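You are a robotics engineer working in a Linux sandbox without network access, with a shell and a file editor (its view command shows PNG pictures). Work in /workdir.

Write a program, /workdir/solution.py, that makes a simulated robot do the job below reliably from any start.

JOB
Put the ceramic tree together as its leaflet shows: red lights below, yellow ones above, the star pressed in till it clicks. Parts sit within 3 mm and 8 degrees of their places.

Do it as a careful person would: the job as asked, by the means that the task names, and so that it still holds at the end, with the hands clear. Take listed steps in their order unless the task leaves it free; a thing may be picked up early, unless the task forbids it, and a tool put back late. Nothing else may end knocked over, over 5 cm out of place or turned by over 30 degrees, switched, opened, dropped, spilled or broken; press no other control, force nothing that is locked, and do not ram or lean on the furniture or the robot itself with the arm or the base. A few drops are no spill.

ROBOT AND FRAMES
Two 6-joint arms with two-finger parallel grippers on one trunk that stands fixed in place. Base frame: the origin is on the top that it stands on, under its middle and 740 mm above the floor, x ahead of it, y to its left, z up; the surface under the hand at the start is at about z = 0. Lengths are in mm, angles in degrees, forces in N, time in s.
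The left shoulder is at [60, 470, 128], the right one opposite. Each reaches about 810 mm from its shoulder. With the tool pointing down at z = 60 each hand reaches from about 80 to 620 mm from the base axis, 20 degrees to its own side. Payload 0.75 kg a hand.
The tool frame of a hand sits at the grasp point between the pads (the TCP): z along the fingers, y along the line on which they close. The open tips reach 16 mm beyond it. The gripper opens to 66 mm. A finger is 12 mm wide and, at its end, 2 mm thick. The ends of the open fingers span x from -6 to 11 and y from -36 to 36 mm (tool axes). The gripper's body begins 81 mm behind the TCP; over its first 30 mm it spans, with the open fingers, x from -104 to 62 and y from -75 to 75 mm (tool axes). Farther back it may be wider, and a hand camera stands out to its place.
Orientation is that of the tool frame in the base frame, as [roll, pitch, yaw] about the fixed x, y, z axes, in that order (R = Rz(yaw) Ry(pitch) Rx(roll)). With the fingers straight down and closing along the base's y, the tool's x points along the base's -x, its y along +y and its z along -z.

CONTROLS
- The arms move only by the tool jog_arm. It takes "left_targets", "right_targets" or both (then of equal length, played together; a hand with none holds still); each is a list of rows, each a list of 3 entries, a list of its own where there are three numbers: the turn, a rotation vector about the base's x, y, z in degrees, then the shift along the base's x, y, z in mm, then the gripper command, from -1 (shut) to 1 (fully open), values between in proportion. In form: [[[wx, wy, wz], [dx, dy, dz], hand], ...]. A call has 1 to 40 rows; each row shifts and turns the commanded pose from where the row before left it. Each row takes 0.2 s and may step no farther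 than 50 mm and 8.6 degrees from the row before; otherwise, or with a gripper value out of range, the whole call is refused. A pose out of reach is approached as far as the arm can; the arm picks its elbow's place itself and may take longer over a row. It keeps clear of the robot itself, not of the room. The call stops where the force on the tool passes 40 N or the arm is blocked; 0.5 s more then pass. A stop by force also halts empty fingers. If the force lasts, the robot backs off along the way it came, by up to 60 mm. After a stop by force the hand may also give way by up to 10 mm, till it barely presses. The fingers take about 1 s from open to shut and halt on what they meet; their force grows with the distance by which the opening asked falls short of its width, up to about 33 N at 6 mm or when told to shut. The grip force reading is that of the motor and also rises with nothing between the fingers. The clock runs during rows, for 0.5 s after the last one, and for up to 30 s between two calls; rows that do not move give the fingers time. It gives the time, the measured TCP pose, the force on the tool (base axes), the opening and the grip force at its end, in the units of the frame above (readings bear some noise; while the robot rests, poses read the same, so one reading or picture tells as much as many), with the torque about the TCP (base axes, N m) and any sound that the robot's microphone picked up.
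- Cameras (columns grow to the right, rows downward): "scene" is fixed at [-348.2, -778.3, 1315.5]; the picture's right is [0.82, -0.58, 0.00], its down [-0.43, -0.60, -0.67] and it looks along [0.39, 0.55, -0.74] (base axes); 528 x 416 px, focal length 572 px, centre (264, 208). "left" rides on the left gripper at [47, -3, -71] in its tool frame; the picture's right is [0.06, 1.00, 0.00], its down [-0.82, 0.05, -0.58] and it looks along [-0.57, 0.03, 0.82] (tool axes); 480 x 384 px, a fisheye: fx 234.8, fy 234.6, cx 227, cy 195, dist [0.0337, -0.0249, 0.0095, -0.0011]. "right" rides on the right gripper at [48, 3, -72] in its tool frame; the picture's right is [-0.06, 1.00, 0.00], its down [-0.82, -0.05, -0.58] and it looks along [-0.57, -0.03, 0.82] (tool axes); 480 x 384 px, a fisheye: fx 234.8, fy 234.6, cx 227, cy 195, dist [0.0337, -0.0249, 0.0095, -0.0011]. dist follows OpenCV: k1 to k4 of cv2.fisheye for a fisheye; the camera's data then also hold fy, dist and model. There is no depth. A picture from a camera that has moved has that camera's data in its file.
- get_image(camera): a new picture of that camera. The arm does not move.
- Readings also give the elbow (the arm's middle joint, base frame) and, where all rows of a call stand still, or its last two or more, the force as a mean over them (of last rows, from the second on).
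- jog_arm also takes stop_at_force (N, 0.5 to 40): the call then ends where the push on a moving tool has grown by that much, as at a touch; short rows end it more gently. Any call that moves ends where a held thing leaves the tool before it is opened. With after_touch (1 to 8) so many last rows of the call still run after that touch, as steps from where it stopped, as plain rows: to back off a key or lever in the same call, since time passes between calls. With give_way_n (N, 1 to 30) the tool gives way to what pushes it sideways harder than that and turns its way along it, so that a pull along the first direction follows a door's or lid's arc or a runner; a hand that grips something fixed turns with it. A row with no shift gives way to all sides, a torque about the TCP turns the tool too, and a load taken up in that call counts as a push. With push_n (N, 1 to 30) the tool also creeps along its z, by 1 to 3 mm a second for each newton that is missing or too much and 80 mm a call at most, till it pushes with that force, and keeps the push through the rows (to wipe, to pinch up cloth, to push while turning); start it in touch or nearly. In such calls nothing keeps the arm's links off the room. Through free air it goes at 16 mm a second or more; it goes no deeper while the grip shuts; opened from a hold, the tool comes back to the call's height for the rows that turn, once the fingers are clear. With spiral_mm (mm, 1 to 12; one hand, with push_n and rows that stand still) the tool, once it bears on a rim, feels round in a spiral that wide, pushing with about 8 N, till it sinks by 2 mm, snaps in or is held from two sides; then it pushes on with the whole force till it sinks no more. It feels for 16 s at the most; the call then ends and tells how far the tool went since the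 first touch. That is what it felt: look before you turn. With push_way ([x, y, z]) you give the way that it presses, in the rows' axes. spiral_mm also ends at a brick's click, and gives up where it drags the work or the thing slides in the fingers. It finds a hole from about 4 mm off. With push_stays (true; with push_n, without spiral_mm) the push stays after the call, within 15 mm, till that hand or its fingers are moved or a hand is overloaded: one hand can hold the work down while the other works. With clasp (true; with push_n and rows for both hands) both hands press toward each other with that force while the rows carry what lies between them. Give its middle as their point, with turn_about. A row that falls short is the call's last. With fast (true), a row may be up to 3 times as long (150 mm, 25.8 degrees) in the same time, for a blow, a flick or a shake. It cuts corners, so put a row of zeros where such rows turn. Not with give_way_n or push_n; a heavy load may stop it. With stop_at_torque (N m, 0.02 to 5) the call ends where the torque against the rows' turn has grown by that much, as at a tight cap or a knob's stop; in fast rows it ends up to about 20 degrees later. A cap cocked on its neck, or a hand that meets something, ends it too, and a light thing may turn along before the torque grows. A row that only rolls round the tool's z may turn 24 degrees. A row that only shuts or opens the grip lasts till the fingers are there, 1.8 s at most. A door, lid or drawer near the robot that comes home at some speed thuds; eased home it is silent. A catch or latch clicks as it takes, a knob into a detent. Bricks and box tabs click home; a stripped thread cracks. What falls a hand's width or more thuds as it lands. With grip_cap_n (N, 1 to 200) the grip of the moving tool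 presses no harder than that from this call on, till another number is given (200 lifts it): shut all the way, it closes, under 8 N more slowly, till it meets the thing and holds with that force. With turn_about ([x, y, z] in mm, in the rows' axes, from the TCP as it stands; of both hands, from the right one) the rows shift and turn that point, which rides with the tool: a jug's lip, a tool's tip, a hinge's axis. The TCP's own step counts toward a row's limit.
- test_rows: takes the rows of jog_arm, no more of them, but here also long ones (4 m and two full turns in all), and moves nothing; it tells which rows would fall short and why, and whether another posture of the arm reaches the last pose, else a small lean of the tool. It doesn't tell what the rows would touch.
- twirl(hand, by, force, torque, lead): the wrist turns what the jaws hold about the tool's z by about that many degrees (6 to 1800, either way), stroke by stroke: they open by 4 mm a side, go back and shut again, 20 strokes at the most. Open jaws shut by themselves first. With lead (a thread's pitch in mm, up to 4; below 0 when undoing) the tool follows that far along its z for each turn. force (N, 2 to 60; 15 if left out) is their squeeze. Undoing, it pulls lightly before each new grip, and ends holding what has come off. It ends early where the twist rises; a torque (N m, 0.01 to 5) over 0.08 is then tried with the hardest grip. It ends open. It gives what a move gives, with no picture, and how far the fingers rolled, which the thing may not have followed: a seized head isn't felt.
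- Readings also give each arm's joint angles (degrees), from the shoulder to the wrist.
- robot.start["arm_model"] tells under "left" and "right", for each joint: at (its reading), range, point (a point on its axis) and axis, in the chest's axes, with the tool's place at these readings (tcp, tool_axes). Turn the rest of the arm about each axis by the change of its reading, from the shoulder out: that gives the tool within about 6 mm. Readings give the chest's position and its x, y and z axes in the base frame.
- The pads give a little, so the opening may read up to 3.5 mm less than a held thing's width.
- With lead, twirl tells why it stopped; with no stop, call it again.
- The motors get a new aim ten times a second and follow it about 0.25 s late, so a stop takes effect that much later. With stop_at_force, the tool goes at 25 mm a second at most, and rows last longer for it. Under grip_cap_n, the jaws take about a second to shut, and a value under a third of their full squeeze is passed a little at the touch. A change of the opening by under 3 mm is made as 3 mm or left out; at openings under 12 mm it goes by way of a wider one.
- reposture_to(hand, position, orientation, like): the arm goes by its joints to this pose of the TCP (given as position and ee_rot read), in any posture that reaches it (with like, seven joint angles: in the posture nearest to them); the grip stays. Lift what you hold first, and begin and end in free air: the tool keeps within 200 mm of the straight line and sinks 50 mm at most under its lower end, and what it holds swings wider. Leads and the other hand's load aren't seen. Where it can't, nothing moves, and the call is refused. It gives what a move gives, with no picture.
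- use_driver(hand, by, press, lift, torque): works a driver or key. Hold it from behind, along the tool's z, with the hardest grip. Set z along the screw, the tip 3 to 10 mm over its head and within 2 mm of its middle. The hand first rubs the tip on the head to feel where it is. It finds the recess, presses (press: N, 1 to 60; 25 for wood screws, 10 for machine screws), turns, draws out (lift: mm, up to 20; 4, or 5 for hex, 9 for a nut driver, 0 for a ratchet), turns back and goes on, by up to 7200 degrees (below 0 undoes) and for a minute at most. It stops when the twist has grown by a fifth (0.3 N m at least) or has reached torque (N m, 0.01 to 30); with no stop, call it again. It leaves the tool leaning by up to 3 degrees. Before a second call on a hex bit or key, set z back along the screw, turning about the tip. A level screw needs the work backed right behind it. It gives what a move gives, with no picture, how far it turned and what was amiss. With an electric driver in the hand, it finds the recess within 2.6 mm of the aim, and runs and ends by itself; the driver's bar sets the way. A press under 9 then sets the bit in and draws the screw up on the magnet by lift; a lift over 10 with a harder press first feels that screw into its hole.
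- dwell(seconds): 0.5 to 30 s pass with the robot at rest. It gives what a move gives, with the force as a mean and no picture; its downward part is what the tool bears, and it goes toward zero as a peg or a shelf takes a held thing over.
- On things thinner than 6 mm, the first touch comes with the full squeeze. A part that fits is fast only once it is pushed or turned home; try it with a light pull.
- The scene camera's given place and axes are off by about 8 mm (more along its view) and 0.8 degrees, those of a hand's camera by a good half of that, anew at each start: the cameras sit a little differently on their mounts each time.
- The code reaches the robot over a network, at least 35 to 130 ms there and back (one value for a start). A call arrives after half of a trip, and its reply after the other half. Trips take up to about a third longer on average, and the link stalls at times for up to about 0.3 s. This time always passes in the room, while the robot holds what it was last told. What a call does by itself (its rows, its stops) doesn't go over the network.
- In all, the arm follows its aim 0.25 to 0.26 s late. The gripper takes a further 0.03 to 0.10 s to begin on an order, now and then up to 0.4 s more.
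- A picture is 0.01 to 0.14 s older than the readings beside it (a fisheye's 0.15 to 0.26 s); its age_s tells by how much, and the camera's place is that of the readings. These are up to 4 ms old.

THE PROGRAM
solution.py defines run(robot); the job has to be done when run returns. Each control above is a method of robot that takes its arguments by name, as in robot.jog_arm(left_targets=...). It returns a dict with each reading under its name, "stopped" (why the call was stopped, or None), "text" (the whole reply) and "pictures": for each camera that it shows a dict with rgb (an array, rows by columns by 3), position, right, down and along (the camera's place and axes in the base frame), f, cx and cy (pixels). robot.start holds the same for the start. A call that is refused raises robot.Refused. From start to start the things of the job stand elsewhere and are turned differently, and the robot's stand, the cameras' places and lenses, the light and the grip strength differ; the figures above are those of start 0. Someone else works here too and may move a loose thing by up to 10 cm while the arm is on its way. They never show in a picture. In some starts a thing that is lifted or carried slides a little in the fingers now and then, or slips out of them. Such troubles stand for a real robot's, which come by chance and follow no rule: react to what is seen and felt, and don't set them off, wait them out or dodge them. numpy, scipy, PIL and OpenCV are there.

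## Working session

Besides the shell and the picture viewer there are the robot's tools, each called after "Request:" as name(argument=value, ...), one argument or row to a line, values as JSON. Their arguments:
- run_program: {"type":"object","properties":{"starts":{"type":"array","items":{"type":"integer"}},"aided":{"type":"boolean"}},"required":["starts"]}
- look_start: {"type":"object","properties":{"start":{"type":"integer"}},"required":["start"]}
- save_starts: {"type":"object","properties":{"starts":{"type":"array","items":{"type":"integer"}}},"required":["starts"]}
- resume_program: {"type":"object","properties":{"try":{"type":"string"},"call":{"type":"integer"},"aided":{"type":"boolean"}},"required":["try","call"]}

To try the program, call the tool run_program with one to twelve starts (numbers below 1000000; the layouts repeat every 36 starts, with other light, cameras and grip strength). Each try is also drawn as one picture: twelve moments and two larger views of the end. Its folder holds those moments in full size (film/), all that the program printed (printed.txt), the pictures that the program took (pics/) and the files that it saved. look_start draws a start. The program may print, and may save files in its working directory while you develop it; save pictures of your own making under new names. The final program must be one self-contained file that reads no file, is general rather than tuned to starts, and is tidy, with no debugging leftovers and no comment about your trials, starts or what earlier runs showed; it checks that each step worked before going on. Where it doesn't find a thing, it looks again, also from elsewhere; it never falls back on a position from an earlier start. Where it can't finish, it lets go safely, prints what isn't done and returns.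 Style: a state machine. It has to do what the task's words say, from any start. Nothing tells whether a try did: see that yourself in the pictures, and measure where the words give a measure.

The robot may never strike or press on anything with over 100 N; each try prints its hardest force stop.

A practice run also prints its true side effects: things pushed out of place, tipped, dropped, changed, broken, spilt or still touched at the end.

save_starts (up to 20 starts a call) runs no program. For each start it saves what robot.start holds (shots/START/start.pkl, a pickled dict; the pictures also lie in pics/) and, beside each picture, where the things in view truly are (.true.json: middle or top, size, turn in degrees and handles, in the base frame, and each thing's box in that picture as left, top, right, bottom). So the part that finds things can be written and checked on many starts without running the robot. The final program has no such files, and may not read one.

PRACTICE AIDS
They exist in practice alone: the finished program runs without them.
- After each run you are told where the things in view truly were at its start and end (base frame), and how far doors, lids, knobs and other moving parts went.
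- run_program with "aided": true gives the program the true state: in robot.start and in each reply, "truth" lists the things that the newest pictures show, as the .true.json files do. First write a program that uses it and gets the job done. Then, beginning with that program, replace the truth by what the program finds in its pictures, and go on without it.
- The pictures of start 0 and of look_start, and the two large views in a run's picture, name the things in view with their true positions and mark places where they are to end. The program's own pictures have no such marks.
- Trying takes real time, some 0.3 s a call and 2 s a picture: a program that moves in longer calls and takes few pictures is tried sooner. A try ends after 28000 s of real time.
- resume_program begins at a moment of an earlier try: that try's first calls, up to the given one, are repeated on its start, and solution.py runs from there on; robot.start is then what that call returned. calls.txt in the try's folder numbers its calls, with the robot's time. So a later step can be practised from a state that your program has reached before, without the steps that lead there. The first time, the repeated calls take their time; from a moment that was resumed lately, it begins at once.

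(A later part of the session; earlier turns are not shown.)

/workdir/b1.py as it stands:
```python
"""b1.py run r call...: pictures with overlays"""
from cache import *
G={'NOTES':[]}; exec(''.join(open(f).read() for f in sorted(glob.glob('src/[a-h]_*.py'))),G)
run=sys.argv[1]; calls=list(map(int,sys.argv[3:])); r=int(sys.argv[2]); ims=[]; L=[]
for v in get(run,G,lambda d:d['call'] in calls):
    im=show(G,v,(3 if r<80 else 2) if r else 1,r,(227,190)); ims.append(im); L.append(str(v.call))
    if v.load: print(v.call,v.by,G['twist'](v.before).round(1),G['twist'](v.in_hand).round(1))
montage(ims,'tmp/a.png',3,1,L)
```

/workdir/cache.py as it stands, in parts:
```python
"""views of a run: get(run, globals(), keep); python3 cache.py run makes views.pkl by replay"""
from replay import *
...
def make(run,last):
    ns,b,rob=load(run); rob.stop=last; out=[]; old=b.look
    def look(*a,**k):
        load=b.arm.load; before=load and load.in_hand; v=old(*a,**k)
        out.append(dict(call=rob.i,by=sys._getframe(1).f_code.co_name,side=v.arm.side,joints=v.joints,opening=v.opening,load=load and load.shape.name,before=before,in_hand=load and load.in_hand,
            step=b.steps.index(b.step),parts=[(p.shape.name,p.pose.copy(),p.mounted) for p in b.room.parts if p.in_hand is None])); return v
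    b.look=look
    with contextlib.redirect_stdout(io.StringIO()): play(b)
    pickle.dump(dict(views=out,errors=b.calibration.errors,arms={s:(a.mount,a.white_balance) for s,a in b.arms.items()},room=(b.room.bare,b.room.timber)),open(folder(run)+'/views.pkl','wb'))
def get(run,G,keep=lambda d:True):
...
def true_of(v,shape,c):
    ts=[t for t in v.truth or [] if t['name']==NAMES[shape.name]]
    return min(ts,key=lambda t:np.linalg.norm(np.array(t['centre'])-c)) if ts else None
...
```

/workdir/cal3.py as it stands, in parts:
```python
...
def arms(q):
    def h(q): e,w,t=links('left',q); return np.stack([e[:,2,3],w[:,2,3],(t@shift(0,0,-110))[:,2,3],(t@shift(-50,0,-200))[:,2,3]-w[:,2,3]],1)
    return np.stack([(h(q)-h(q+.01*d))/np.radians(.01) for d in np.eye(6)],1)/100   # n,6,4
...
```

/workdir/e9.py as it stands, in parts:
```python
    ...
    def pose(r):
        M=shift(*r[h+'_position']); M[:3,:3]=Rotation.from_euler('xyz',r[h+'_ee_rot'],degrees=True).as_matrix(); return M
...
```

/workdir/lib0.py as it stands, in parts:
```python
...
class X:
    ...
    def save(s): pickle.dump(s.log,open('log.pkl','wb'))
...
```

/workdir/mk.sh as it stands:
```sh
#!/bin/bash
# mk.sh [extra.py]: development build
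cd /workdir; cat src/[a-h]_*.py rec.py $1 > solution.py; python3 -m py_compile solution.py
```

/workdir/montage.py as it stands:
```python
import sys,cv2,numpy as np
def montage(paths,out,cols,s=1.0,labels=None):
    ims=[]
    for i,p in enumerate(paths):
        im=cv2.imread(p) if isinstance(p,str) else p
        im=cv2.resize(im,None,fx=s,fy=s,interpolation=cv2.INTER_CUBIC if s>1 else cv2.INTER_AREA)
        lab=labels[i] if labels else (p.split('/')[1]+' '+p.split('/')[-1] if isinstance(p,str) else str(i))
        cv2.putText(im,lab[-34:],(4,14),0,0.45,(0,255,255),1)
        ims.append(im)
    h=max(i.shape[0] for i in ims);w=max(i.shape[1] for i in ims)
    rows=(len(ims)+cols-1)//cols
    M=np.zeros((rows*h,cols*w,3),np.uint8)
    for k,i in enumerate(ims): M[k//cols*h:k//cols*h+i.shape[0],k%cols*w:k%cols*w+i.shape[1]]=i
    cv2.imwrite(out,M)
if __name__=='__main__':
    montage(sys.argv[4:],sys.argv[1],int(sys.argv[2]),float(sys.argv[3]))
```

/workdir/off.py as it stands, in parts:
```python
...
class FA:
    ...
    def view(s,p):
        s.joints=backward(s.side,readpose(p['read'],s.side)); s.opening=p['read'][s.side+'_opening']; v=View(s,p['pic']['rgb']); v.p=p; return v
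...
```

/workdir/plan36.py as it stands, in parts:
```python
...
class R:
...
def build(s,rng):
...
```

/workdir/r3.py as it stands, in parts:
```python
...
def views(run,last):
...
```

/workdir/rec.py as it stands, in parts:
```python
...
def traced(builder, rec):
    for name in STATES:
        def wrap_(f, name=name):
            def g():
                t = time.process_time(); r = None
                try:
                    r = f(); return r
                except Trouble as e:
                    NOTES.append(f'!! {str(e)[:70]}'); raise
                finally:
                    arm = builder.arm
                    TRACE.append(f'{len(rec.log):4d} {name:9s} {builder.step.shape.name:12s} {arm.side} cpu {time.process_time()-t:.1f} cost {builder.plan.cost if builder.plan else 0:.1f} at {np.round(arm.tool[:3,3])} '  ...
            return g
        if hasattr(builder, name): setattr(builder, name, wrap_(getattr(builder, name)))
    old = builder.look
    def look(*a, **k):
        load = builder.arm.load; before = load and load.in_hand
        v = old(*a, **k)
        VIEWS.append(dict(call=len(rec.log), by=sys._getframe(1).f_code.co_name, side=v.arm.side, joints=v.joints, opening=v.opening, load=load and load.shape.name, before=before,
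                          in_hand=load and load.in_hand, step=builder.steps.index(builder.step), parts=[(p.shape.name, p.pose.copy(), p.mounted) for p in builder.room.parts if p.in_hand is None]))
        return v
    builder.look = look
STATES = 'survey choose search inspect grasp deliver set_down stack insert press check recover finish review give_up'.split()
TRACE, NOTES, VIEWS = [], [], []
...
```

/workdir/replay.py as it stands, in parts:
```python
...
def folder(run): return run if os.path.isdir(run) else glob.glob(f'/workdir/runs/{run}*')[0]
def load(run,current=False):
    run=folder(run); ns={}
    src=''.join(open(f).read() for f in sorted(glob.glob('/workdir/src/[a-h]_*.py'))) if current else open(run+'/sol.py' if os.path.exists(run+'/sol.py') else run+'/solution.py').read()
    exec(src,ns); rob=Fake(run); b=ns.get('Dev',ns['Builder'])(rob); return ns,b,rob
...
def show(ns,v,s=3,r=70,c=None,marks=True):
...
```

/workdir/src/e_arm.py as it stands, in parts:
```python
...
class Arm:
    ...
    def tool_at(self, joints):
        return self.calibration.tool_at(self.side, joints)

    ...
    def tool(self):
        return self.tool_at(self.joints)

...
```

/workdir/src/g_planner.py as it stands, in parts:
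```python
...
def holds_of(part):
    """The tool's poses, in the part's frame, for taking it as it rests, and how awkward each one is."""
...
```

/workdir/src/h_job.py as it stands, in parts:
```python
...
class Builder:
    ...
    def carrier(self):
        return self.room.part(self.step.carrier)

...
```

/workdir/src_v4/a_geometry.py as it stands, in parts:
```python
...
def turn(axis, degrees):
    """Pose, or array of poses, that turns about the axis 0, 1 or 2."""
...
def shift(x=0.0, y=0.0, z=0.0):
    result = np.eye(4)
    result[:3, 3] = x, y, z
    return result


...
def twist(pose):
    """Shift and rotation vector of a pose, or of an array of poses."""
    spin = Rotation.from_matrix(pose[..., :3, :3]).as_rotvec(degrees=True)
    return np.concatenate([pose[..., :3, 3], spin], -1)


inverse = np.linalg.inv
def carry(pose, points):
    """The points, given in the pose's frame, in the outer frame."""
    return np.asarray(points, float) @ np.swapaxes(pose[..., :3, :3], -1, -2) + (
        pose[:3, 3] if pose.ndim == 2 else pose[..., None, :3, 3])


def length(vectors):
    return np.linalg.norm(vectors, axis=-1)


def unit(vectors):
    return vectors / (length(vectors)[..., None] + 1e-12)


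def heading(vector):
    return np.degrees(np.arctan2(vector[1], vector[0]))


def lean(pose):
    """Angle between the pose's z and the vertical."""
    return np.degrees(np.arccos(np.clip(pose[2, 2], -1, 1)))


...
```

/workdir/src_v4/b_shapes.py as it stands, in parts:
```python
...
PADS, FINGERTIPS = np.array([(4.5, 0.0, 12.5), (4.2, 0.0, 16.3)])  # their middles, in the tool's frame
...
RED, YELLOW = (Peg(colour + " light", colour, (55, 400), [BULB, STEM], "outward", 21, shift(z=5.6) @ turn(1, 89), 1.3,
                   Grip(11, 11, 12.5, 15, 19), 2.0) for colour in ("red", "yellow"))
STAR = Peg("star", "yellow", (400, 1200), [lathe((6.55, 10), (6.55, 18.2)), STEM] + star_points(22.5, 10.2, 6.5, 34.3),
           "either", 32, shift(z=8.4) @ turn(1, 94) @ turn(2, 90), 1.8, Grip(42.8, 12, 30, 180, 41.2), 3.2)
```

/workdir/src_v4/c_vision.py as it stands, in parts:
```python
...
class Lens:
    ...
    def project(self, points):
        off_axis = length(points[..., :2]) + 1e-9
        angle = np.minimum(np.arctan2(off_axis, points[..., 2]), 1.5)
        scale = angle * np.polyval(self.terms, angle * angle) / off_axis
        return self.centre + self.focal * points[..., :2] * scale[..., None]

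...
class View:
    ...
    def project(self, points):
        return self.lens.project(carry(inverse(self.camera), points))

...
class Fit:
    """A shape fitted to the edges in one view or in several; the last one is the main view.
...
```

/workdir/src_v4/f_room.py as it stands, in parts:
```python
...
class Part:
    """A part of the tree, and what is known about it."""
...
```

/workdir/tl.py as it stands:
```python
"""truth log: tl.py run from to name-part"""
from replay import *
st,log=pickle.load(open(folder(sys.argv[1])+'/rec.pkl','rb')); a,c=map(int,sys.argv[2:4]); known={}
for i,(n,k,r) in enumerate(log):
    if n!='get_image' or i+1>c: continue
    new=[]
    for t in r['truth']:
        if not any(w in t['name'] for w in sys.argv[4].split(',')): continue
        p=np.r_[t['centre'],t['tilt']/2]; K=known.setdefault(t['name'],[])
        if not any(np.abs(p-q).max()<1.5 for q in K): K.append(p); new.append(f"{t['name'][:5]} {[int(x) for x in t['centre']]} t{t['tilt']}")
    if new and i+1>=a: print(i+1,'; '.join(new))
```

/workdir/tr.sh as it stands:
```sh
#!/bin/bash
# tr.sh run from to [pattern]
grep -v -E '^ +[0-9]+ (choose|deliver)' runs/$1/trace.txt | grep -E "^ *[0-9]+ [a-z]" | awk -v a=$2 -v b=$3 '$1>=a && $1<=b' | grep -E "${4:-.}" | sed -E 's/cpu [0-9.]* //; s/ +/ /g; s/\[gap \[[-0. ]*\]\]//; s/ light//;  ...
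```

```bash
cd /workdir && export OMP_NUM_THREADS=1 OPENBLAS_NUM_THREADS=1; cat > d4.py <<'E'
"""believed minus true, at the close hover"""
from cache import *
G={'NOTES':[]}; exec(''.join(open(f).read() for f in sorted(glob.glob('src/[a-h]_*.py'))),G); globals().update({k:G[k] for k in 'carry unit length inverse backward read_pose socket_shift heading turn twist lean'.split()})
np.set_printoptions(precision=2,suppress=True,linewidth=200)
HZ={'red light':19.1,'yellow light':19.1,'star':28.4,'large tier':32.5,'medium tier':30.5,'small tier':30}
out=[]
for run in sys.argv[1:]:
    V=list(get(run,G,lambda d:d['by'] in('hover_over_socket','insert')))
    for i,v in enumerate(V):
        if v.by!='insert' or V[i-1].by=='insert': continue
        h=V[i-1]; st=v.step; cp=[p for s,p,m in v.parts if s is st.carrier][0]; sock=carry(cp,st.socket); tool=h.arm.tool_at(h.joints); held=tool@h.in_hand
        sight=unit(sock-(v.arm.tool_at(v.joints)@v.arm.mount)[:3,3]); A=turn(2,heading(sight))[:3,:3]
        pc=carry(held,(0,0,HZ[st.shape.name])); cc=carry(cp,(0,0,HZ[st.carrier.name])); tp,tc=true_of(h,st.shape,pc),true_of(h,st.carrier,cc)
        if tp is None or tc is None or length(pc-tp['centre'])>20: continue
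        out.append((st.shape.name,length(sight[:2])/-sight[2],(pc-tp['centre'])@A,(cc-tc['centre'])@A,tp['tilt'],lean(held),run,v.call))
for sh in ('red light','yellow light','star'):
    for lo,hi in((0,.3),(.3,.7),(.7,1.1),(1.1,4)):
        E=[o for o in out if o[0]==sh and lo<=o[1]<hi]
        if E:
            d=np.array([o[3]-o[2] for o in E]); print(sh,lo,len(E),'true tip lies beyond believed by',d.mean(0),'sd',d.std(0),'peg',np.mean([o[2] for o in E],0),'tier',np.mean([o[3] for o in E],0),'tilt',np.mean([o[4] for o in E]).round(1),np.mean([o[5] for o in E]).round(1))
for o in out:
    if o[0]=='star' or o[4]>3: print(o[6],o[7],o[0],round(o[1],1),o[3]-o[2],o[4],round(o[5],1))
E
python3 d4.py $(ls runs | grep -E '^02[135]_' | grep -v 021_start13)
```

```text
red light 0 22 true tip lies beyond believed by [ 0.82  0.15 -1.47] sd [0.95 0.73 2.34] peg [-0.87 -0.02  0.26] tier [-0.05  0.13 -1.21] tilt 2.1 0.7
red light 0.3 32 true tip lies beyond believed by [ 1.17  0.12 -1.22] sd [0.6  0.65 1.32] peg [-1.07  0.64  0.39] tier [ 0.1   0.75 -0.84] tilt 0.8 0.5
red light 0.7 2 true tip lies beyond believed by [ 1.24 -0.08 -0.39] sd [0.02 0.66 1.12] peg [-2.19 -0.78 -0.08] tier [-0.94 -0.86 -0.48] tilt 1.0 0.7
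red light 1.1 5 true tip lies beyond believed by [ 2.01  0.31 -0.58] sd [0.75 0.68 0.44] peg [-0.54  0.18 -0.09] tier [ 1.48  0.49 -0.67] tilt 1.2 0.4
yellow light 0 11 true tip lies beyond believed by [-0.06 -0.16  0.62] sd [1.01 0.5  6.01] peg [-0.5   0.55 -1.35] tier [-0.56  0.39 -0.73] tilt 2.7 0.5
yellow light 0.3 10 true tip lies beyond believed by [ 1.34  0.33 -0.27] sd [1.67 0.46 2.72] peg [ 0.57 -0.16  0.31] tier [1.91 0.17 0.04] tilt 1.1 1.7
yellow light 0.7 7 true tip lies beyond believed by [ 2.34  0.32 -0.24] sd [0.47 0.41 0.48] peg [-1.34  0.29 -0.  ] tier [ 0.99  0.62 -0.24] tilt 1.4 0.4
yellow light 1.1 42 true tip lies beyond believed by [2.02 0.18 0.06] sd [0.66 0.58 0.51] peg [-0.75  0.51 -0.07] tier [ 1.28  0.69 -0.01] tilt 1.0 0.5
star 0 1 true tip lies beyond believed by [ 0.41 -0.92 -4.45] sd [0. 0. 0.] peg [0.12 4.98 3.94] tier [ 0.53  4.06 -0.51] tilt 1.0 1.0
star 0.3 12 true tip lies beyond believed by [ 0.87  0.13 -0.38] sd [0.47 0.56 0.56] peg [ 0.34 -0.05 -0.56] tier [ 1.21  0.08 -0.94] tilt 0.5 0.4
star 0.7 4 true tip lies beyond believed by [ 1.11 -0.07  0.26] sd [0.6  0.27 0.47] peg [-0.77 -2.21 -1.31] tier [ 0.34 -2.27 -1.05] tilt 1.2 0.2
star 1.1 1 true tip lies beyond believed by [ 0.88  0.03 -0.31] sd [0. 0. 0.] peg [ 1.16  2.71 -0.47] tier [ 2.05  2.74 -0.78] tilt 0.0 0.2
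021_start10 668 star 0.5 [ 1.1  -0.65  0.36] 1 0.3
021_start16 517 star 0.7 [ 1.67 -0.47 -0.36] 0 0.1
021_start25 510 star 0.6 [0.6  0.06 0.21] 0 0.2
021_start29 496 star 0.5 [ 1.48 -0.45 -0.71] 0 0.7
021_start34 532 star 1.2 [ 0.88  0.03 -0.31] 0 0.2
023_start10 647 star 0.5 [0.52 0.72 0.18] 0 0.1
023_start13 591 star 0.3 [ 1.77  0.02 -1.4 ] 1 0.6
023_start14 484 star 0.5 [ 1.3   1.11 -0.82] 0 0.4
023_start17 480 star 0.5 [ 0.48  0.27 -0.37] 0 0.4
023_start27 521 star 0.8 [1.74 0.26 0.02] 1 0.1
023_start27 543 star 0.8 [0.39 0.04 0.53] 2 0.5
023_start27 562 star 0.8 [ 0.63 -0.09  0.86] 2 0.2
025_start13 554 star 0.2 [ 0.41 -0.92 -4.45] 1 1.0
025_start20 495 star 0.5 [ 0.9   0.11 -0.64] 1 0.7
025_start20 515 star 0.5 [0.89 0.35 0.22] 1 0.2
025_start20 644 star 0.5 [ 0.69 -0.86 -0.49] 1 0.3
025_start21 469 star 0.6 [-0.01  0.15  0.07] 0 0.2
025_start3 259 red light 0.2 [-1.33 -0.62  5.4 ] 16 0.2
025_start3 450 yellow light 0.2 [-0.21 -0.62  8.09] 16 0.6
025_start3 669 star 0.4 [ 0.76  0.79 -1.16] 1 0.4
```

```bash
cd /workdir && export OMP_NUM_THREADS=1 OPENBLAS_NUM_THREADS=1; python3 - <<'E'
import pickle
for d in pickle.load(open('runs/025_start3/views.pkl','rb'))['views']:
    if 225<d['call']<266 or 410<d['call']<456: print(d['call'],d['by'],d['load'],round(d['opening'],1),end='; ')
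E
echo; python3 tl.py 025_start3 225 275 red; python3 tl.py 025_start3 410 470 yellow
```

```text
226 locate None 65.9; 228 grasp None 65.9; 244 hover_over_socket red light 10.7; 247 hover_over_socket red light 10.7; 259 insert red light 10.7; 261 insert red light 10.7; 265 check None 65.5; 413 check None 65.9; 416 locate None 65.9; 419 grasp None 65.9; 429 grasp yellow light 10.7; 436 hover_over_socket yellow light 10.7; 439 hover_over_socket yellow light 10.7; 450 insert yellow light 10.7; 452 insert yellow light 10.7; 
239 red p [444, -228, 63] t0
244 red p [160, 146, 141] t15
247 red p [160, 144, 102] t16
259 red p [163, 143, 85] t15
261 red p [163, 143, 83] t15
265 red p [102, 85, 6] t89
429 yello [411, 30, 61] t1
433 yello [197, 99, 164] t2
436 yello [201, 102, 180] t16
439 yello [198, 102, 154] t16
450 yello [198, 101, 138] t16
452 yello [198, 101, 134] t15
456 yello [147, 41, 6] t89
```

```bash
cd /workdir && export OMP_NUM_THREADS=1 OPENBLAS_NUM_THREADS=1; python3 - <<'E'
s=open('rec.py').read()
a=s.index("        v = old(*a, **k)"); b=s.index("    builder.look = look")
s=s[:a]+'''        arm = builder.arm; by = sys._getframe(1).f_code.co_name
        try: return old(*a, **k)
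        finally:
            VIEWS.append(dict(call=len(rec.log), by=by, side=arm.side, joints=arm.joints, opening=arm.opening, load=load and load.shape.name, before=before,
                          in_hand=load and load.in_hand, step=builder.steps.index(builder.step), parts=[(p.shape.name, p.pose.copy(), p.mounted) for p in builder.room.parts if p.in_hand is None]))
'''+s[b:]
open('rec.py','w').write(s)
s=open('cache.py').read()
a=s.index("        load=b.arm.load; before"); b=s.index("    b.look=look")
s=s[:a]+'''        load=b.arm.load; before=load and load.in_hand; arm=b.arm; by=sys._getframe(1).f_code.co_name
        try: return old(*a,**k)
        finally: out.append(dict(call=rob.i,by=by,side=arm.side,joints=arm.joints,opening=arm.opening,load=load and load.shape.name,before=before,in_hand=load and load.in_hand,
            step=b.steps.index(b.step),parts=[(p.shape.name,p.pose.copy(),p.mounted) for p in b.room.parts if p.in_hand is None]))
'''+s[b:]
open('cache.py','w').write(s)
E
cat replay.py | head -41; ./mk.sh; cp runs/025_start3/views.pkl tmp/v.bak; time python3 cache.py 025_start3 470;  python3 b1.py 025_start3 45 239 244 247 429 433 436
```

```text
"""replay a recorded run offline: ns,b,rob=load(run); rob.hook(name,kw,reply)"""
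import pickle,cv2,numpy as np,sys,os,glob
from montage import montage
np.set_printoptions(precision=2,suppress=True,linewidth=200)
class End(Exception): pass
class Fake:
    class Refused(Exception): pass
    def __init__(s,run):
        s.start,s.log=pickle.load(open(run+'/rec.pkl','rb')); s.i=0; s.truth=None; s.stop=10**9
    def __getattr__(s,name):
        def call(**kw):
            if s.i>=min(len(s.log),s.stop): raise End()
            n,k,r=s.log[s.i]; s.i+=1
            if n!=name: print('diverged at',s.i,n,name); raise End()
            if isinstance(r,str): raise s.Refused(r)
            r=dict(r)
            if r.get('pictures'): r['pictures']={c:dict(p,rgb=cv2.imdecode(p['rgb'],1)) for c,p in r['pictures'].items()}; s.truth=r.get('truth')
            return r
        return call
def folder(run): return run if os.path.isdir(run) else glob.glob(f'/workdir/runs/{run}*')[0]
def load(run,current=False):
    run=folder(run); ns={}
    src=''.join(open(f).read() for f in sorted(glob.glob('/workdir/src/[a-h]_*.py'))) if current else open(run+'/sol.py' if os.path.exists(run+'/sol.py') else run+'/solution.py').read()
    exec(src,ns); rob=Fake(run); b=ns.get('Dev',ns['Builder'])(rob); return ns,b,rob
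def play(b):
    try: b.run()
    except End: pass
def record_views(run):
    """every look with the builder's state"""
    ns,b,rob=load(run); V=[]; old=b.look
    def look(*a,**k):
        load=b.arm.load; before=load and load.in_hand
        v=old(*a,**k); v.call=rob.i; v.truth=rob.truth; v.step=b.step; v.load=load and load.shape; v.before=before; v.in_hand=load and load.in_hand
        v.parts=[(p.shape,p.pose.copy(),p.mounted) for p in b.room.parts if p.in_hand is None]; v.by=sys._getframe(1).f_code.co_name; V.append(v); return v
    b.look=look; play(b); return ns,b,rob,V
def canvas(v,s=2): return cv2.resize(np.ascontiguousarray(np.clip(v.rgb,0,255).astype(np.uint8)[...,::-1]),None,fx=s,fy=s,interpolation=cv2.INTER_CUBIC)
def dots(im,uv,s=2,col=(255,0,255),r=1):
    for u in np.asarray(uv).reshape(-1,2):
        if np.all(np.abs(u)<2000): cv2.circle(im,tuple(np.round(((u+.5)*s-.5)*8).astype(int).tolist()),int(r*8),col,-1,cv2.LINE_AA,3)
def outline(ns,v,im,shape,pose,s,col=(255,0,255)):
    P,_=shape.edges((np.linalg.inv(pose)@v.camera)[:3,3]); dots(im,v.project(ns['carry'](pose,P)),s,col)
239 grasp [ -2.8   0.2  27.8  20.6 152.6   4. ] [-10.3  -1.   29.6  17.5 137.8   9.2]
244 hover_over_socket [-10.3  -1.   29.6  17.5 137.8   9.2] [-10.3  -1.   29.6  17.5 137.8   9.2]
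247 hover_over_socket [-10.3  -1.   29.6  17.5 137.8   9.2] [-10.3  -1.   29.6  17.5 137.8   9.2]
429 grasp [ -1.5   0.2  26.9  96.5 126.1  20.6] [ -1.7   0.5  26.2  96.7 125.8  20.1]
433 hover_over_socket [ -1.7   0.5  26.2  96.7 125.8  20.1] [ -9.6   0.4  29.3  87.9 112.8  30.4]
436 hover_over_socket [ -9.6   0.4  29.3  87.9 112.8  30.4] [-10.4   0.4  30.4  88.1 113.3  31.5]
real	0m41.338s
user	0m40.618s
sys	0m0.341s
```

View /workdir/tmp/a.png

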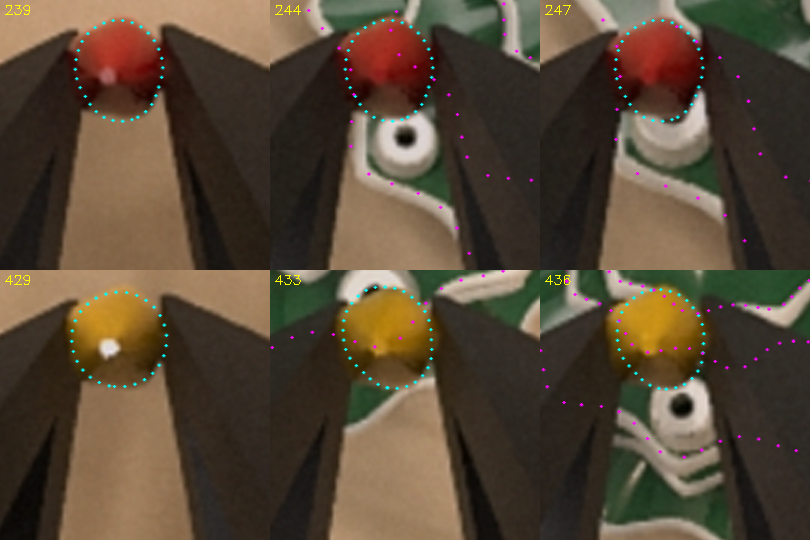

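```bash
cd /workdir && export OMP_NUM_THREADS=1 OPENBLAS_NUM_THREADS=1; cat > d5.py <<'E'
"""held pegs: true motion in the hand between looks, against what the fit said"""
from cache import *
G={'NOTES':[]}; exec(''.join(open(f).read() for f in sorted(glob.glob('src/[a-h]_*.py'))),G); globals().update({k:G[k] for k in 'carry unit length inverse backward read_pose heading turn twist lean'.split()})
np.set_printoptions(precision=1,suppress=True,linewidth=200)
HZ={'red light':19.1,'yellow light':19.1,'star':28.4}; n=0
for run in sys.argv[1:]:
    if not os.path.exists(folder(run)+'/views.pkl'): continue
    prev=None
    for v in get(run,G,lambda d:d['load'] in HZ):
        tool=v.arm.tool_at(v.joints); a,b=tool@v.before,tool@v.in_hand; c=carry(b,(0,0,HZ[v.load.name])); t=true_of(v,v.load,c); n+=1
        if t is None or length(c-t['centre'])>25: continue
        ca=carry(a,(0,0,HZ[v.load.name])); d=twist(inverse(v.before)@v.in_hand); eye=unit((inverse(v.in_hand)@v.arm.mount)[:3,3])
        e=(round(lean(a)-t['tilt']),round(lean(b)-t['tilt']),round((ca-t['centre'])[2]),round((c-t['centre'])[2]))
        if (max(map(abs,e[:2]))>4 or max(map(abs,e[2:]))>3 or length(d[3:])>4 or length(d[:3])>2.5) and e!=prev: print(run[:3],run[9:],v.call,v.by[:5],v.load.name[:3],f'view {np.degrees(np.arccos(eye[2])):.0f}','change',d[2].round(1),round(length(d[3:])),'tilt err',e[:2],'z err',e[2:])
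        prev=e
print(n)
E
python3 d5.py $(ls runs | grep -E '^02[0135]_' | grep -v 021_start13) | cut -c1-120
```

```text
020 2 77 grasp red view 11 change -6.1 1 tilt err (0, -1) z err (0, -6)
020 2 79 hover red view 11 change 0.0 0 tilt err (-1, -1) z err (-5, -5)
020 2 82 hover red view 11 change 0.0 0 tilt err (-1, -1) z err (-6, -6)
020 2 144 grasp red view 10 change -5.6 2 tilt err (1, 1) z err (0, -5)
020 2 146 hover red view 11 change 0.4 1 tilt err (-1, 0) z err (-6, -5)
020 2 149 hover red view 15 change -6.3 6 tilt err (-2, 4) z err (-4, -11)
020 2 157 inser red view 15 change 0.0 0 tilt err (-3, -3) z err (-11, -11)
020 2 159 inser red view 15 change 0.0 0 tilt err (-3, -3) z err (-12, -12)
020 22 500 set_d sta view 39 change 27.8 71 tilt err (0, -70) z err (0, -12)
020 22 505 hover sta view 39 change 0.2 2 tilt err (-70, -68) z err (-9, -9)
020 22 508 hover sta view 39 change 0.0 0 tilt err (-71, -71) z err (-9, -9)
020 22 520 inser sta view 39 change 0.0 0 tilt err (-70, -70) z err (-9, -9)
020 34 215 grasp red view 2 change 2.9 0 tilt err (-1, -1) z err (0, 3)
020 9 220 hover red view 16 change -7.3 5 tilt err (-2, 2) z err (-2, -9)
020 9 227 inser red view 16 change 0.0 0 tilt err (-5, -5) z err (-9, -9)
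021 16 169 hover red view 10 change 3.7 3 tilt err (-2, -1) z err (0, 4)
021 16 172 hover red view 10 change 0.2 0 tilt err (0, 0) z err (4, 4)
021 16 313 hover yel view 12 change 3.1 2 tilt err (0, 2) z err (0, 3)
021 16 316 hover yel view 12 change 0.0 0 tilt err (-3, -3) z err (4, 4)
021 16 323 inser yel view 12 change 0.0 0 tilt err (-2, -2) z err (4, 4)
021 29 264 hover yel view 12 change 3.2 1 tilt err (0, 0) z err (-1, 2)
021 34 154 hover red view 15 change -5.0 3 tilt err (-2, 1) z err (0, -5)
021 34 165 inser red view 15 change 0.0 0 tilt err (-4, -4) z err (-5, -5)
021 34 439 hover yel view 17 change -7.5 5 tilt err (-3, 2) z err (0, -7)
021 34 446 inser yel view 17 change 0.0 0 tilt err (-6, -6) z err (-8, -8)
021 34 448 inser yel view 17 change 0.0 0 tilt err (-6, -6) z err (-7, -7)
023 10 178 grasp red view 4 change -22.2 0 tilt err (0, 0) z err (-1, -23)
023 10 193 set_d red view 1 change 0.0 0 tilt err (-7, -7) z err (6, 6)
023 10 460 hover yel view 6 change 2.5 0 tilt err (-1, 0) z err (-4, -1)
023 10 463 hover yel view 5 change -15.6 1 tilt err (-1, -1) z err (-1, -17)
023 10 471 inser yel view 5 change 0.0 0 tilt err (-1, -1) z err (-16, -16)
023 13 261 hover red view 25 change 2.7 2 tilt err (-1, 0) z err (0, 3)
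023 17 189 grasp red view 12 change 0.3 4 tilt err (-1, 3) z err (0, 0)
023 17 389 hover yel view 1 change 2.1 0 tilt err (1, 1) z err (1, 4)
023 17 392 hover yel view 1 change -0.9 0 tilt err (0, 0) z err (4, 3)
025 13 303 hover yel view 52 change 2.8 0 tilt err (0, 0) z err (-3, -1)
025 13 544 hover sta view 11 change 4.8 0 tilt err (0, 0) z err (0, 4)
025 13 547 hover sta view 11 change -0.7 1 tilt err (-1, 0) z err (5, 4)
025 13 554 inser sta view 11 change -0.7 1 tilt err (-1, -2) z err (4, 3)
025 20 371 hover yel view 29 change 2.1 5 tilt err (-1, 4) z err (2, 4)
025 20 382 inser yel view 29 change 0.0 0 tilt err (-6, -6) z err (3, 3)
025 20 385 inser yel view 29 change 0.0 0 tilt err (-5, -5) z err (4, 4)
025 20 403 grasp yel view 3 change 3.7 0 tilt err (0, 0) z err (1, 4)
025 20 520 inser sta view 30 change 0.1 5 tilt err (-3, 0) z err (-1, -1)
025 3 239 grasp red view 11 change -4.9 15 tilt err (0, 15) z err (0, -6)
025 3 244 hover red view 11 change 0.0 0 tilt err (-14, -14) z err (-7, -7)
025 3 247 hover red view 11 change 0.0 0 tilt err (-16, -16) z err (-8, -8)
025 3 259 inser red view 11 change 0.0 0 tilt err (-14, -14) z err (-8, -8)
025 3 433 hover yel view 12 change -6.1 17 tilt err (1, 17) z err (-2, -9)
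025 3 436 hover yel view 11 change -1.4 1 tilt err (-15, -14) z err (-7, -9)
025 3 439 hover yel view 11 change -1.2 1 tilt err (-16, -15) z err (-9, -10)
025 3 450 inser yel view 11 change 0.0 0 tilt err (-16, -16) z err (-11, -11)
025 3 452 inser yel view 11 change 0.0 0 tilt err (-14, -14) z err (-11, -11)
990
```

```bash
cd /workdir && export OMP_NUM_THREADS=1 OPENBLAS_NUM_THREADS=1; cat > d6.py <<'E'
"""true slips: a held part's true middle and tilt against a rigid hold since the grasp"""
from cache import *
G={'NOTES':[]}; exec(''.join(open(f).read() for f in sorted(glob.glob('src/[a-h]_*.py'))),G); globals().update({k:G[k] for k in 'carry unit length inverse backward read_pose heading turn twist lean'.split()})
np.set_printoptions(precision=1,suppress=True,linewidth=200)
HZ={'red light':19.1,'yellow light':19.1,'star':28.4,'large tier':32.5,'medium tier':30.5,'small tier':30}; n=0
for run in sys.argv[1:]:
    if not os.path.exists(folder(run)+'/views.pkl'): continue
    prev=None; first=None; last=-99; out=[]
    for v in get(run,G):
        if v.load is None: first=None; continue
        if first is None: first=v.before; prev=(0,0); n+=1
        tool=v.arm.tool_at(v.joints); a=tool@first; c=carry(a,(0,0,HZ[v.load.name])); t=true_of(v,v.load,c)
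        if t is None or length(c-t['centre'])>40: continue
        e=(t['centre'][2]-c[2],t['tilt']-lean(a))
        if abs(e[0]-prev[0])>2.6 or abs(e[1]-prev[1])>3.5: out.append(f'{v.call} {v.by[:3]} {v.load.name[:3]} dz {e[0]:.0f} dt {e[1]:.0f}'); prev=e
    print(run,'; '.join(out))
print(n)
E
python3 d6.py $(ls runs | grep -E '^0(19|2[0135])_' | grep -v 021_start13) | cut -c1-220; python3 - <<'E'
import pickle,glob
for f in sorted(glob.glob('/workdir/runs/0[12]*/rec.pkl')):
    s,log=pickle.load(open(f,'rb'))
    L=[(i+1,r['stopped'][-70:]) for i,(n,k,r) in enumerate(log) if isinstance(r,dict) and r.get('stopped') and 'held thing' in r['stopped']]
    if L: print(f[14:-8],[i for i,_ in L])
E
```

```text
019_start0 43 gra lar dz -1 dt 6; 45 loc lar dz -1 dt -0; 47 sta lar dz -1 dt -6; 206 ins red dz 3 dt 0; 414 aim yel dz 3 dt -1; 505 ins sta dz -0 dt -9
019_start1 222 loc med dz -6 dt -3
019_start2 
019_start33 
019_start4 211 gra red dz 1 dt 4; 213 ins red dz 0 dt -5; 223 ins red dz -0 dt 0
019_start5 224 sta med dz 10 dt 54
020_start2 
020_start22 
020_start34 
020_start7 
020_start9 
021_start10 
021_start16 45 loc lar dz 0 dt -7; 47 sta lar dz -5 dt -5; 279 sta med dz -7 dt -2
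021_start25 
021_start29 277 ins yel dz 3 dt 0
021_start34 44 loc lar dz -7 dt -2; 228 loc med dz -4 dt -3; 406 set yel dz -3 dt -2
023_start10 460 hov yel dz 5 dt -0; 634 hov sta dz 0 dt -10
023_start13 301 sta med dz -3 dt -2
023_start14 
023_start17 
023_start20 
023_start27 50 sta lar dz -7 dt 2
025_start13 47 set sma dz -3 dt 1; 303 hov yel dz 3 dt -0
025_start20 505 hov sta dz 1 dt -4; 520 ins sta dz 1 dt -0
025_start21 415 gra sma dz 3 dt -0
025_start3 261 ins red dz 3 dt 0
319Traceback (most recent call last):
  File "<stdin>", line 3, in <module>
ValueError: too many values to unpack (expected 2)
```

```bash
cd /workdir && export OMP_NUM_THREADS=1 OPENBLAS_NUM_THREADS=1; cat > d7.py <<'E'
"""lights: gain of the best slid fit over the prior, for true priors and for priors that are 4 mm off"""
from cache import *
G={'NOTES':[]}; exec(''.join(open(f).read() for f in sorted(glob.glob('src/[a-h]_*.py'))),G); globals().update(G)
out=[]
def gains(view,shape,in_hand):
    tool, mask = view.tool, view.hand_mask
    grip = tool @ shift(*PADS) @ turn(1, heading(in_hand[[2, 0], 2])); held = inverse(grip) @ tool @ in_hand
    q=Fit(view, shape, tool @ in_hand, np.full(6, 0.02), (2,), mask).quality
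    best = max((Fit(view, shape, grip @ held @ shift(z=slide), (0.1, 0.3, 3, 1, 0.2, 1.5),(6, 4, 3, 2), mask, shift(*-grip[:3, 3]) @ grip) for slide in (0,4,-4,-8)), key=lambda fit: fit.quality)
    return q,best.quality,(inverse(tool@in_hand)@best.pose)[2,3]
for run in sys.argv[2:]:
    first=None
    for v in get(run,G,lambda d:d['load'] is None and d['by']=='check' or d['load'] in('red light','yellow light') and d['by'] in('grasp','hover_over_socket')):
        if v.load is None: first=None; continue
        if v.by=='grasp': first=v.in_hand if length(twist(inverse(v.before)@v.in_hand)[:3])<2 else v.before; continue
        if first is None: continue
        eye=unit((inverse(first)@v.arm.mount)[:3,3])
        out.append((np.degrees(np.arccos(eye[2])),*gains(v,v.load,first),*gains(v,v.load,first@shift(z=4)),int(run[:3]),int(run[9:]),v.call))
np.save(sys.argv[1],out)
E
(python3 d7.py tmp/g1.npy $(ls runs | grep -E '^02[01]_' | grep -v 021_start13) & python3 d7.py tmp/g2.npy $(ls runs | grep -E '^02[35]_'); wait); python3 - <<'E'
import numpy as np
np.set_printoptions(precision=2,suppress=True,linewidth=200)
D=np.r_[np.load('/workdir/tmp/g1.npy'),np.load('/workdir/tmp/g2.npy')]
for lo,hi in((0,8),(8,14),(14,21),(21,35),(35,48),(48,90)):
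    E=D[(D[:,0]>=lo)&(D[:,0]<hi)]
    if len(E): print(lo,hi,len(E),'q',np.percentile(E[:,1],[0,5,50]),'gain',np.percentile(E[:,2]-E[:,1],[50,90,98,100]),'| off: gain',np.percentile(E[:,5]-E[:,4],[2,10,50]),'best q',np.percentile(E[:,5],[2,50]),'slide',np.percentile(E[:,6],[5,50,95]))
print(D[(D[:,0]>21)&(D[:,2]-D[:,1]>0.08)][:,[0,1,2,3,7,8,9]])
E
```

```text
0 8 23 q [0.   0.47 0.79] gain [0.08 0.22 0.39 0.5 ] | off: gain [0.   0.08 0.21] best q [0.3  0.92] slide [-3.85 -2.04  0.48]
8 14 42 q [0.   0.   0.71] gain [0.08 0.59 0.74 0.75] | off: gain [0.12 0.6  0.73] best q [0.6  0.79] slide [-8.15 -4.   -2.08]
14 21 32 q [0.57 0.61 0.85] gain [0.06 0.15 0.38 0.43] | off: gain [0.64 0.72 0.93] best q [0.69 0.93] slide [-4.39 -3.7  -3.14]
21 35 101 q [0.04 0.18 0.89] gain [0.   0.57 0.86 0.87] | off: gain [0.74 0.85 0.93] best q [0.78 0.93] slide [-4.21 -3.83 -2.36]
35 48 40 q [0.07 0.58 0.83] gain [0.04 0.14 0.68 0.73] | off: gain [0.64 0.73 0.88] best q [0.64 0.88] slide [-4.33 -3.93 -3.49]
48 90 102 q [0.07 0.4  0.88] gain [0.01 0.13 0.78 0.83] | off: gain [0.68 0.8  0.9 ] best q [0.77 0.9 ] slide [-4.27 -4.08 -3.75]
[[ 49.24   0.74   0.84  -0.41  20.    22.   308.  ]
 [ 52.77   0.82   0.91  -0.15  20.    22.   377.  ]
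 [ 23.04   0.85   1.     0.26  20.    34.   101.  ]
 [ 55.94   0.39   0.89  -0.92  20.    34.   170.  ]
 [ 55.94   0.39   0.86  -0.93  20.    34.   173.  ]
 [ 27.49   0.76   0.88   0.12  20.    34.   481.  ]
 [ 48.66   0.81   0.94   0.03  20.     7.   368.  ]
 [ 48.66   0.71   0.81   0.17  20.     7.   371.  ]
 [ 31.7    0.32   0.86   1.86  20.     9.   179.  ]
 [ 31.7    0.18   0.95   1.64  20.     9.   182.  ]
 [ 47.41   0.07   0.8    1.48  20.     9.   335.  ]
 [ 47.41   0.14   0.8    1.6   20.     9.   338.  ]
 [ 31.67   0.74   0.84  -0.21  20.     9.   409.  ]
 [ 49.51   0.75   0.84  -0.09  21.    10.   527.  ]
 [ 49.51   0.72   0.87  -0.43  21.    10.   542.  ]
 [ 40.78   0.88   0.96  -0.14  21.    25.   425.  ]
 [ 22.1    0.14   1.     1.52  21.    29.   118.  ]
 [ 22.1    0.36   1.     1.52  21.    29.   121.  ]
 [ 33.19   0.24   0.91   1.55  21.    34.   116.  ]
 [ 33.19   0.24   0.91   1.36  21.    34.   119.  ]
 [ 27.13   0.78   0.89   0.53  21.    34.   302.  ]
 [ 27.13   0.78   0.94   0.53  21.    34.   305.  ]
 [ 35.43   0.78   0.92   0.13  23.    10.   149.  ]
 [ 23.9    0.13   1.     2.1   23.    10.   260.  ]
 [ 23.9    0.13   1.     1.95  23.    10.   263.  ]
 [ 49.48   0.79   0.97  -0.14  23.    10.   402.  ]
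 [ 49.48   0.66   0.83   0.11  23.    10.   405.  ]
 [ 26.37   0.82   0.94   0.56  23.    10.   514.  ]
 [ 25.64   0.92   1.     0.22  23.    13.   125.  ]
 [ 26.09   0.13   0.93   1.66  23.    13.   227.  ]
 [ 26.09   0.27   0.93   1.55  23.    13.   230.  ]
 [ 51.06   0.83   0.94  -0.24  23.    13.   370.  ]
 [ 40.52   0.88   0.96   0.    23.    14.   332.  ]
 [ 47.05   0.74   0.84   0.09  23.    17.   264.  ]
 [ 47.25   0.67   0.97  -0.32  23.    27.    83.  ]
 [ 47.25   0.9    1.    -0.19  23.    27.    86.  ]
 [ 22.65   0.91   1.     0.41  23.    27.   118.  ]
 [ 22.65   0.91   1.     0.41  23.    27.   121.  ]
 [ 25.53   0.77   1.     0.77  25.    13.   110.  ]
 [ 25.53   0.77   0.93   0.9   25.    13.   114.  ]
 [ 50.61   0.07   0.9    2.76  25.    13.   303.  ]
 [ 50.61   0.07   0.87   2.71  25.    13.   306.  ]
 [ 51.89   0.84   0.97  -0.14  25.    13.   339.  ]
 [ 51.89   0.87   1.    -0.11  25.    13.   343.  ]
 [ 50.81   0.22   0.97   1.84  25.    13.   468.  ]
 [ 50.81   0.19   0.97   1.95  25.    13.   471.  ]
 [ 34.     0.72   0.84   0.03  25.    20.   368.  ]
 [ 34.39   0.04   0.87   1.81  25.    21.   266.  ]
 [ 34.39   0.22   0.78   1.63  25.    21.   269.  ]
 [ 45.31   0.63   0.83  -0.52  25.    21.   372.  ]
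 [ 45.31   0.8    0.9   -0.5   25.    21.   375.  ]
 [ 32.71   0.73   0.87  -0.01  25.     3.   173.  ]
 [ 27.05   0.75   0.88   0.63  25.     3.   324.  ]
 [ 48.83   0.68   0.77   0.23  25.     3.   399.  ]]
```

```bash
cd /workdir && export OMP_NUM_THREADS=1 OPENBLAS_NUM_THREADS=1; cat > d8.py <<'E'
import pickle,numpy as np,sys,collections
np.set_printoptions(precision=2,suppress=True,linewidth=200)
D=[d for d in pickle.load(open('tmp/ins.pkl','rb')) if d['ok']]
for d in D: d['s']=np.sin(np.arctan(d['slope']))
for w in (0,0.5,1):
  for d in D: d['e']=(w*d['moved']-d['tip'])[:2]
  for grp in (('red light',),('yellow light',),('star',)):
    E=[d for d in D if d['shape'] in grp and d['slope']>0.3]; A=np.array([[1,d['s']] for d in E]); y=np.array([d['e'][0] for d in E]); x=np.linalg.lstsq(A,y,rcond=None)[0]; print(w,grp,len(E),x,(y-A@x).std().round(2))
    for d in D:
        if d['shape'] in grp: d['r']=d['e']-[x[0]+x[1]*d['s'],0]
  for rate in (0,0.2,0.35,0.5):
    est=collections.defaultdict(lambda:np.zeros(2)); R=[]
    for d in D:
        if d['slope']<0.3: continue
        k=d['run'],d['side']; r=d['r']-est[k]; R.append(r); est[k]=est[k]+rate*r
    print('  rate',rate,np.sqrt(np.mean(np.square(R),0)))
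E
python3 d8.py; python3 - <<'E'
from plan36 import *
b=build(0,np.random.default_rng(0)); arm=b.arms['left']
for sh,rest in ((RED,np.eye(4)),(RED,RED.lying),(STAR,STAR.lying)):
    H,c=holds_of(Part(sh,rest)); n=24 if rest[2,2]>0.9 else 1
    for h in H[::n]:
        cam=h@arm.mount; p=carry(inverse(cam),(0,0,-25.)); px=arm.lens.project(p)
        print(sh.name[:3],f'tilt {180-lean(rest@h):.0f} view {np.degrees(np.arccos(unit(cam[:3,3])[2])):.0f} off {np.degrees(np.arccos(unit(p)[2])):.0f} row {px[1]:.0f} down {h[2,2]:.1f}',end=' | ')
    print()
E
```

```text
0 ('red light',) 39 [0.46 1.25] 0.33
0 ('yellow light',) 47 [0.84 0.92] 0.58
0 ('star',) 12 [0.24 3.  ] 0.55
  rate 0 [0.49 0.47]
  rate 0.2 [0.5  0.49]
  rate 0.35 [0.51 0.51]
  rate 0.5 [0.53 0.53]
0.5 ('red light',) 39 [0.59 1.01] 0.37
0.5 ('yellow light',) 47 [1.23 0.34] 0.51
0.5 ('star',) 12 [0.54 2.62] 0.5
  rate 0 [0.46 0.35]
  rate 0.2 [0.46 0.37]
  rate 0.35 [0.47 0.38]
  rate 0.5 [0.48 0.4 ]
1 ('red light',) 39 [0.73 0.76] 0.46
1 ('yellow light',) 47 [ 1.61 -0.24] 0.49
1 ('star',) 12 [0.83 2.24] 0.53
  rate 0 [0.48 0.31]
  rate 0.2 [0.48 0.32]
  rate 0.35 [0.5  0.34]
  rate 0.5 [0.51 0.35]
red tilt 25 view 2 off 9 row 158 down -0.9 | red tilt 12 view 13 off 13 row 142 down -1.0 | red tilt 0 view 23 off 16 row 127 down -1.0 | red tilt 12 view 33 off 20 row 112 down -1.0 | red tilt 20 view 40 off 22 row 102 down -0.9 | red tilt 30 view 49 off 25 row 91 down -0.9 | red tilt 40 view 57 off 28 row 79 down -0.8 | 
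red tilt 40 view 66 off 30 row 71 down -0.7 | red tilt 40 view 91 off 18 row 269 down 0.6 | red tilt 30 view 75 off 32 row 62 down -0.5 | red tilt 30 view 81 off 17 row 263 down 0.5 | red tilt 15 view 89 off 35 row 51 down -0.3 | red tilt 15 view 67 off 14 row 252 down 0.2 | red tilt 0 view 105 off 36 row 46 down -0.0 | red tilt 0 view 53 off 11 row 238 down -0.0 | red tilt 15 view 121 off 35 row 49 down 0.2 | red tilt 15 view 40 off 6 row 220 down -0.3 | red tilt 30 view 138 off 32 row 63 down 0.5 | red tilt 30 view 27 off 2 row 200 down -0.5 | red tilt 40 view 149 off 28 row 81 down 0.6 | red tilt 40 view 19 off 2 row 187 down -0.7 | red tilt 50 view 161 off 22 row 106 down 0.8 | red tilt 50 view 11 off 5 row 173 down -0.8 | 
sta tilt 40 view 60 off 40 row 31 down -0.6 | sta tilt 40 view 82 off 31 row 324 down 0.7 | sta tilt 30 view 68 off 43 row 16 down -0.4 | sta tilt 30 view 73 off 29 row 312 down 0.6 | sta tilt 15 view 80 off 48 row -4 down -0.2 | sta tilt 15 view 60 off 24 row 292 down 0.3 | sta tilt 0 view 95 off 52 row -19 down 0.1 | sta tilt 0 view 48 off 19 row 272 down 0.1 | sta tilt 15 view 112 off 53 row -24 down 0.3 | sta tilt 15 view 37 off 13 row 246 down -0.2 | sta tilt 30 view 131 off 50 row -12 down 0.6 | sta tilt 30 view 27 off 6 row 220 down -0.4 | sta tilt 40 view 146 off 44 row 14 down 0.7 | sta tilt 40 view 20 off 2 row 203 down -0.6 | sta tilt 50 view 162 off 31 row 67 down 0.8 | sta tilt 50 view 13 off 2 row 186 down -0.7 | 
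```

```bash
cd /workdir && export OMP_NUM_THREADS=1 OPENBLAS_NUM_THREADS=1; python3 - <<'E'
from cache import *
G={'NOTES':[]}; exec(''.join(open(f).read() for f in sorted(glob.glob('src/[a-h]_*.py'))),G)
ims=[];L=[]
for v in get('025_start20',G,lambda d:d['call']>660 and d['by'] in('locate','grasp')):
    c=v.project(np.array([293,231,8.])); 
    if len(ims)<6 and 40<c[0]<440 and 40<c[1]<340: ims.append(show(G,v,3,60,c)); L.append(f'{v.call} {v.by}')
montage(ims,'tmp/a.png',3,1,L)
E
./tr.sh 025_start20 655 770 | cut -c1-100
```

```text
 659 check star left cost 5.7 at [212. 403. 280.] [share 0.03] !! it has not stayed in its socket
 661 recover star left cost 5.7 at [215. 402. 297.] 
 666 inspect star left cost 17.9 at [361. 222. 105.] 
 668 grasp star left cost 17.9 at [292. 216. 67.] !! the star is not where it was
 670 recover star left cost 17.9 at [291. 216. 96.] 
 681 inspect star left cost 7.1 at [407. 340. 141.] 
 692 inspect star right cost 26.2 at [ 291. -449. 117.] 
 694 search star right cost 26.2 at [ 374. -274. 139.] 
 704 inspect star right cost 25.0 at [ 454. -385. 137.] 
 711 search star left cost 25.0 at [422. 211. 162.] 
 721 inspect star left cost 8.9 at [404. 338. 139.] 
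 723 search star left cost 8.9 at [467. 410. 178.] 
 725 inspect star left cost 9.4 at [332. 212. 85.] 
 728 grasp star left cost 9.4 at [289. 216. 65.] !! the star is not where it was
 730 recover star left cost 9.4 at [291. 214. 96.] 
 741 inspect star left cost 7.5 at [405. 339. 143.] 
 743 search star left cost 7.5 at [496. 424. 210.] 
 755 inspect star left cost 5.9 at [431. 361. 128.] 
 757 inspect star left cost 12.4 at [363. 233. 75.] 
 759 grasp star left cost 12.4 at [288. 216. 63.] !! the star is not where it was
 761 recover star left cost 12.4 at [288. 217. 93.] 
 761 give_up star left cost 12.4 at [288. 217. 93.] 
 763 finish star left cost 12.4 at [304. 496. 311.] 
```

View /workdir/tmp/a.png

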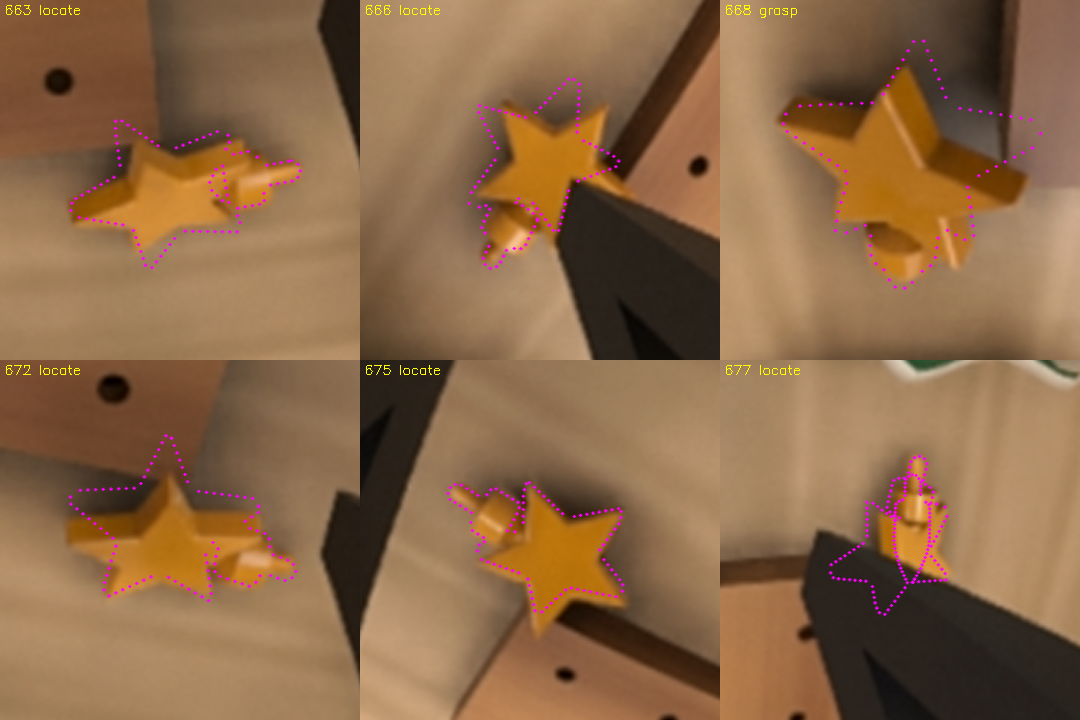

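```bash
cd /workdir && export OMP_NUM_THREADS=1 OPENBLAS_NUM_THREADS=1; cat > d9.py <<'E'
import pickle,numpy as np,sys,collections,re
np.set_printoptions(precision=2,suppress=True,linewidth=200)
D=pickle.load(open('tmp/ins.pkl','rb')); R=collections.defaultdict(list); S=collections.defaultdict(list)
for d in D:
    P=d['path']; dz=np.diff(P[:,2]); k=next((i for i in range(4,len(dz)) if dz[i]<-3.2),None)
    if k is None: continue
    g='star' if d['shape']=='star' else 'light'
    R[g,min(k-4,2)].append(np.r_[P[k+1,:2]-P[k,:2],not d['ok']])
    for i in range(1,5): S[g,i].append(P[i,:2]-P[k,:2])
for k in sorted(R): E=np.array(R[k]); print(k,len(E),'jump rms',np.sqrt((E[:,:2]**2).mean(0)),'mean',E[:,:2].mean(0),'bad',E[:,2].sum())
for k in sorted(S): E=np.array(S[k]); print(k,'rms',np.sqrt((E**2).mean(0)))
E
python3 d9.py
```

```text
('light', 0) 56 jump rms [0.55 0.58] mean [-0.01  0.01] bad 6.0
('light', 1) 29 jump rms [0.59 0.5 ] mean [-0.12  0.19] bad 0.0
('light', 2) 45 jump rms [0.86 0.83] mean [-0.06 -0.04] bad 8.0
('star', 0) 9 jump rms [0.24 0.6 ] mean [-0.03 -0.  ] bad 2.0
('star', 1) 4 jump rms [0.44 0.48] mean [ 0.18 -0.02] bad 0.0
('star', 2) 5 jump rms [0.38 0.87] mean [0.   0.59] bad 3.0
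('light', 1) rms [0.6  0.65]
('light', 2) rms [0.61 0.65]
('light', 3) rms [0.57 0.59]
('light', 4) rms [0.47 0.56]
('star', 1) rms [0.45 0.67]
('star', 2) rms [0.41 0.66]
('star', 3) rms [0.44 0.72]
('star', 4) rms [0.32 0.62]
```

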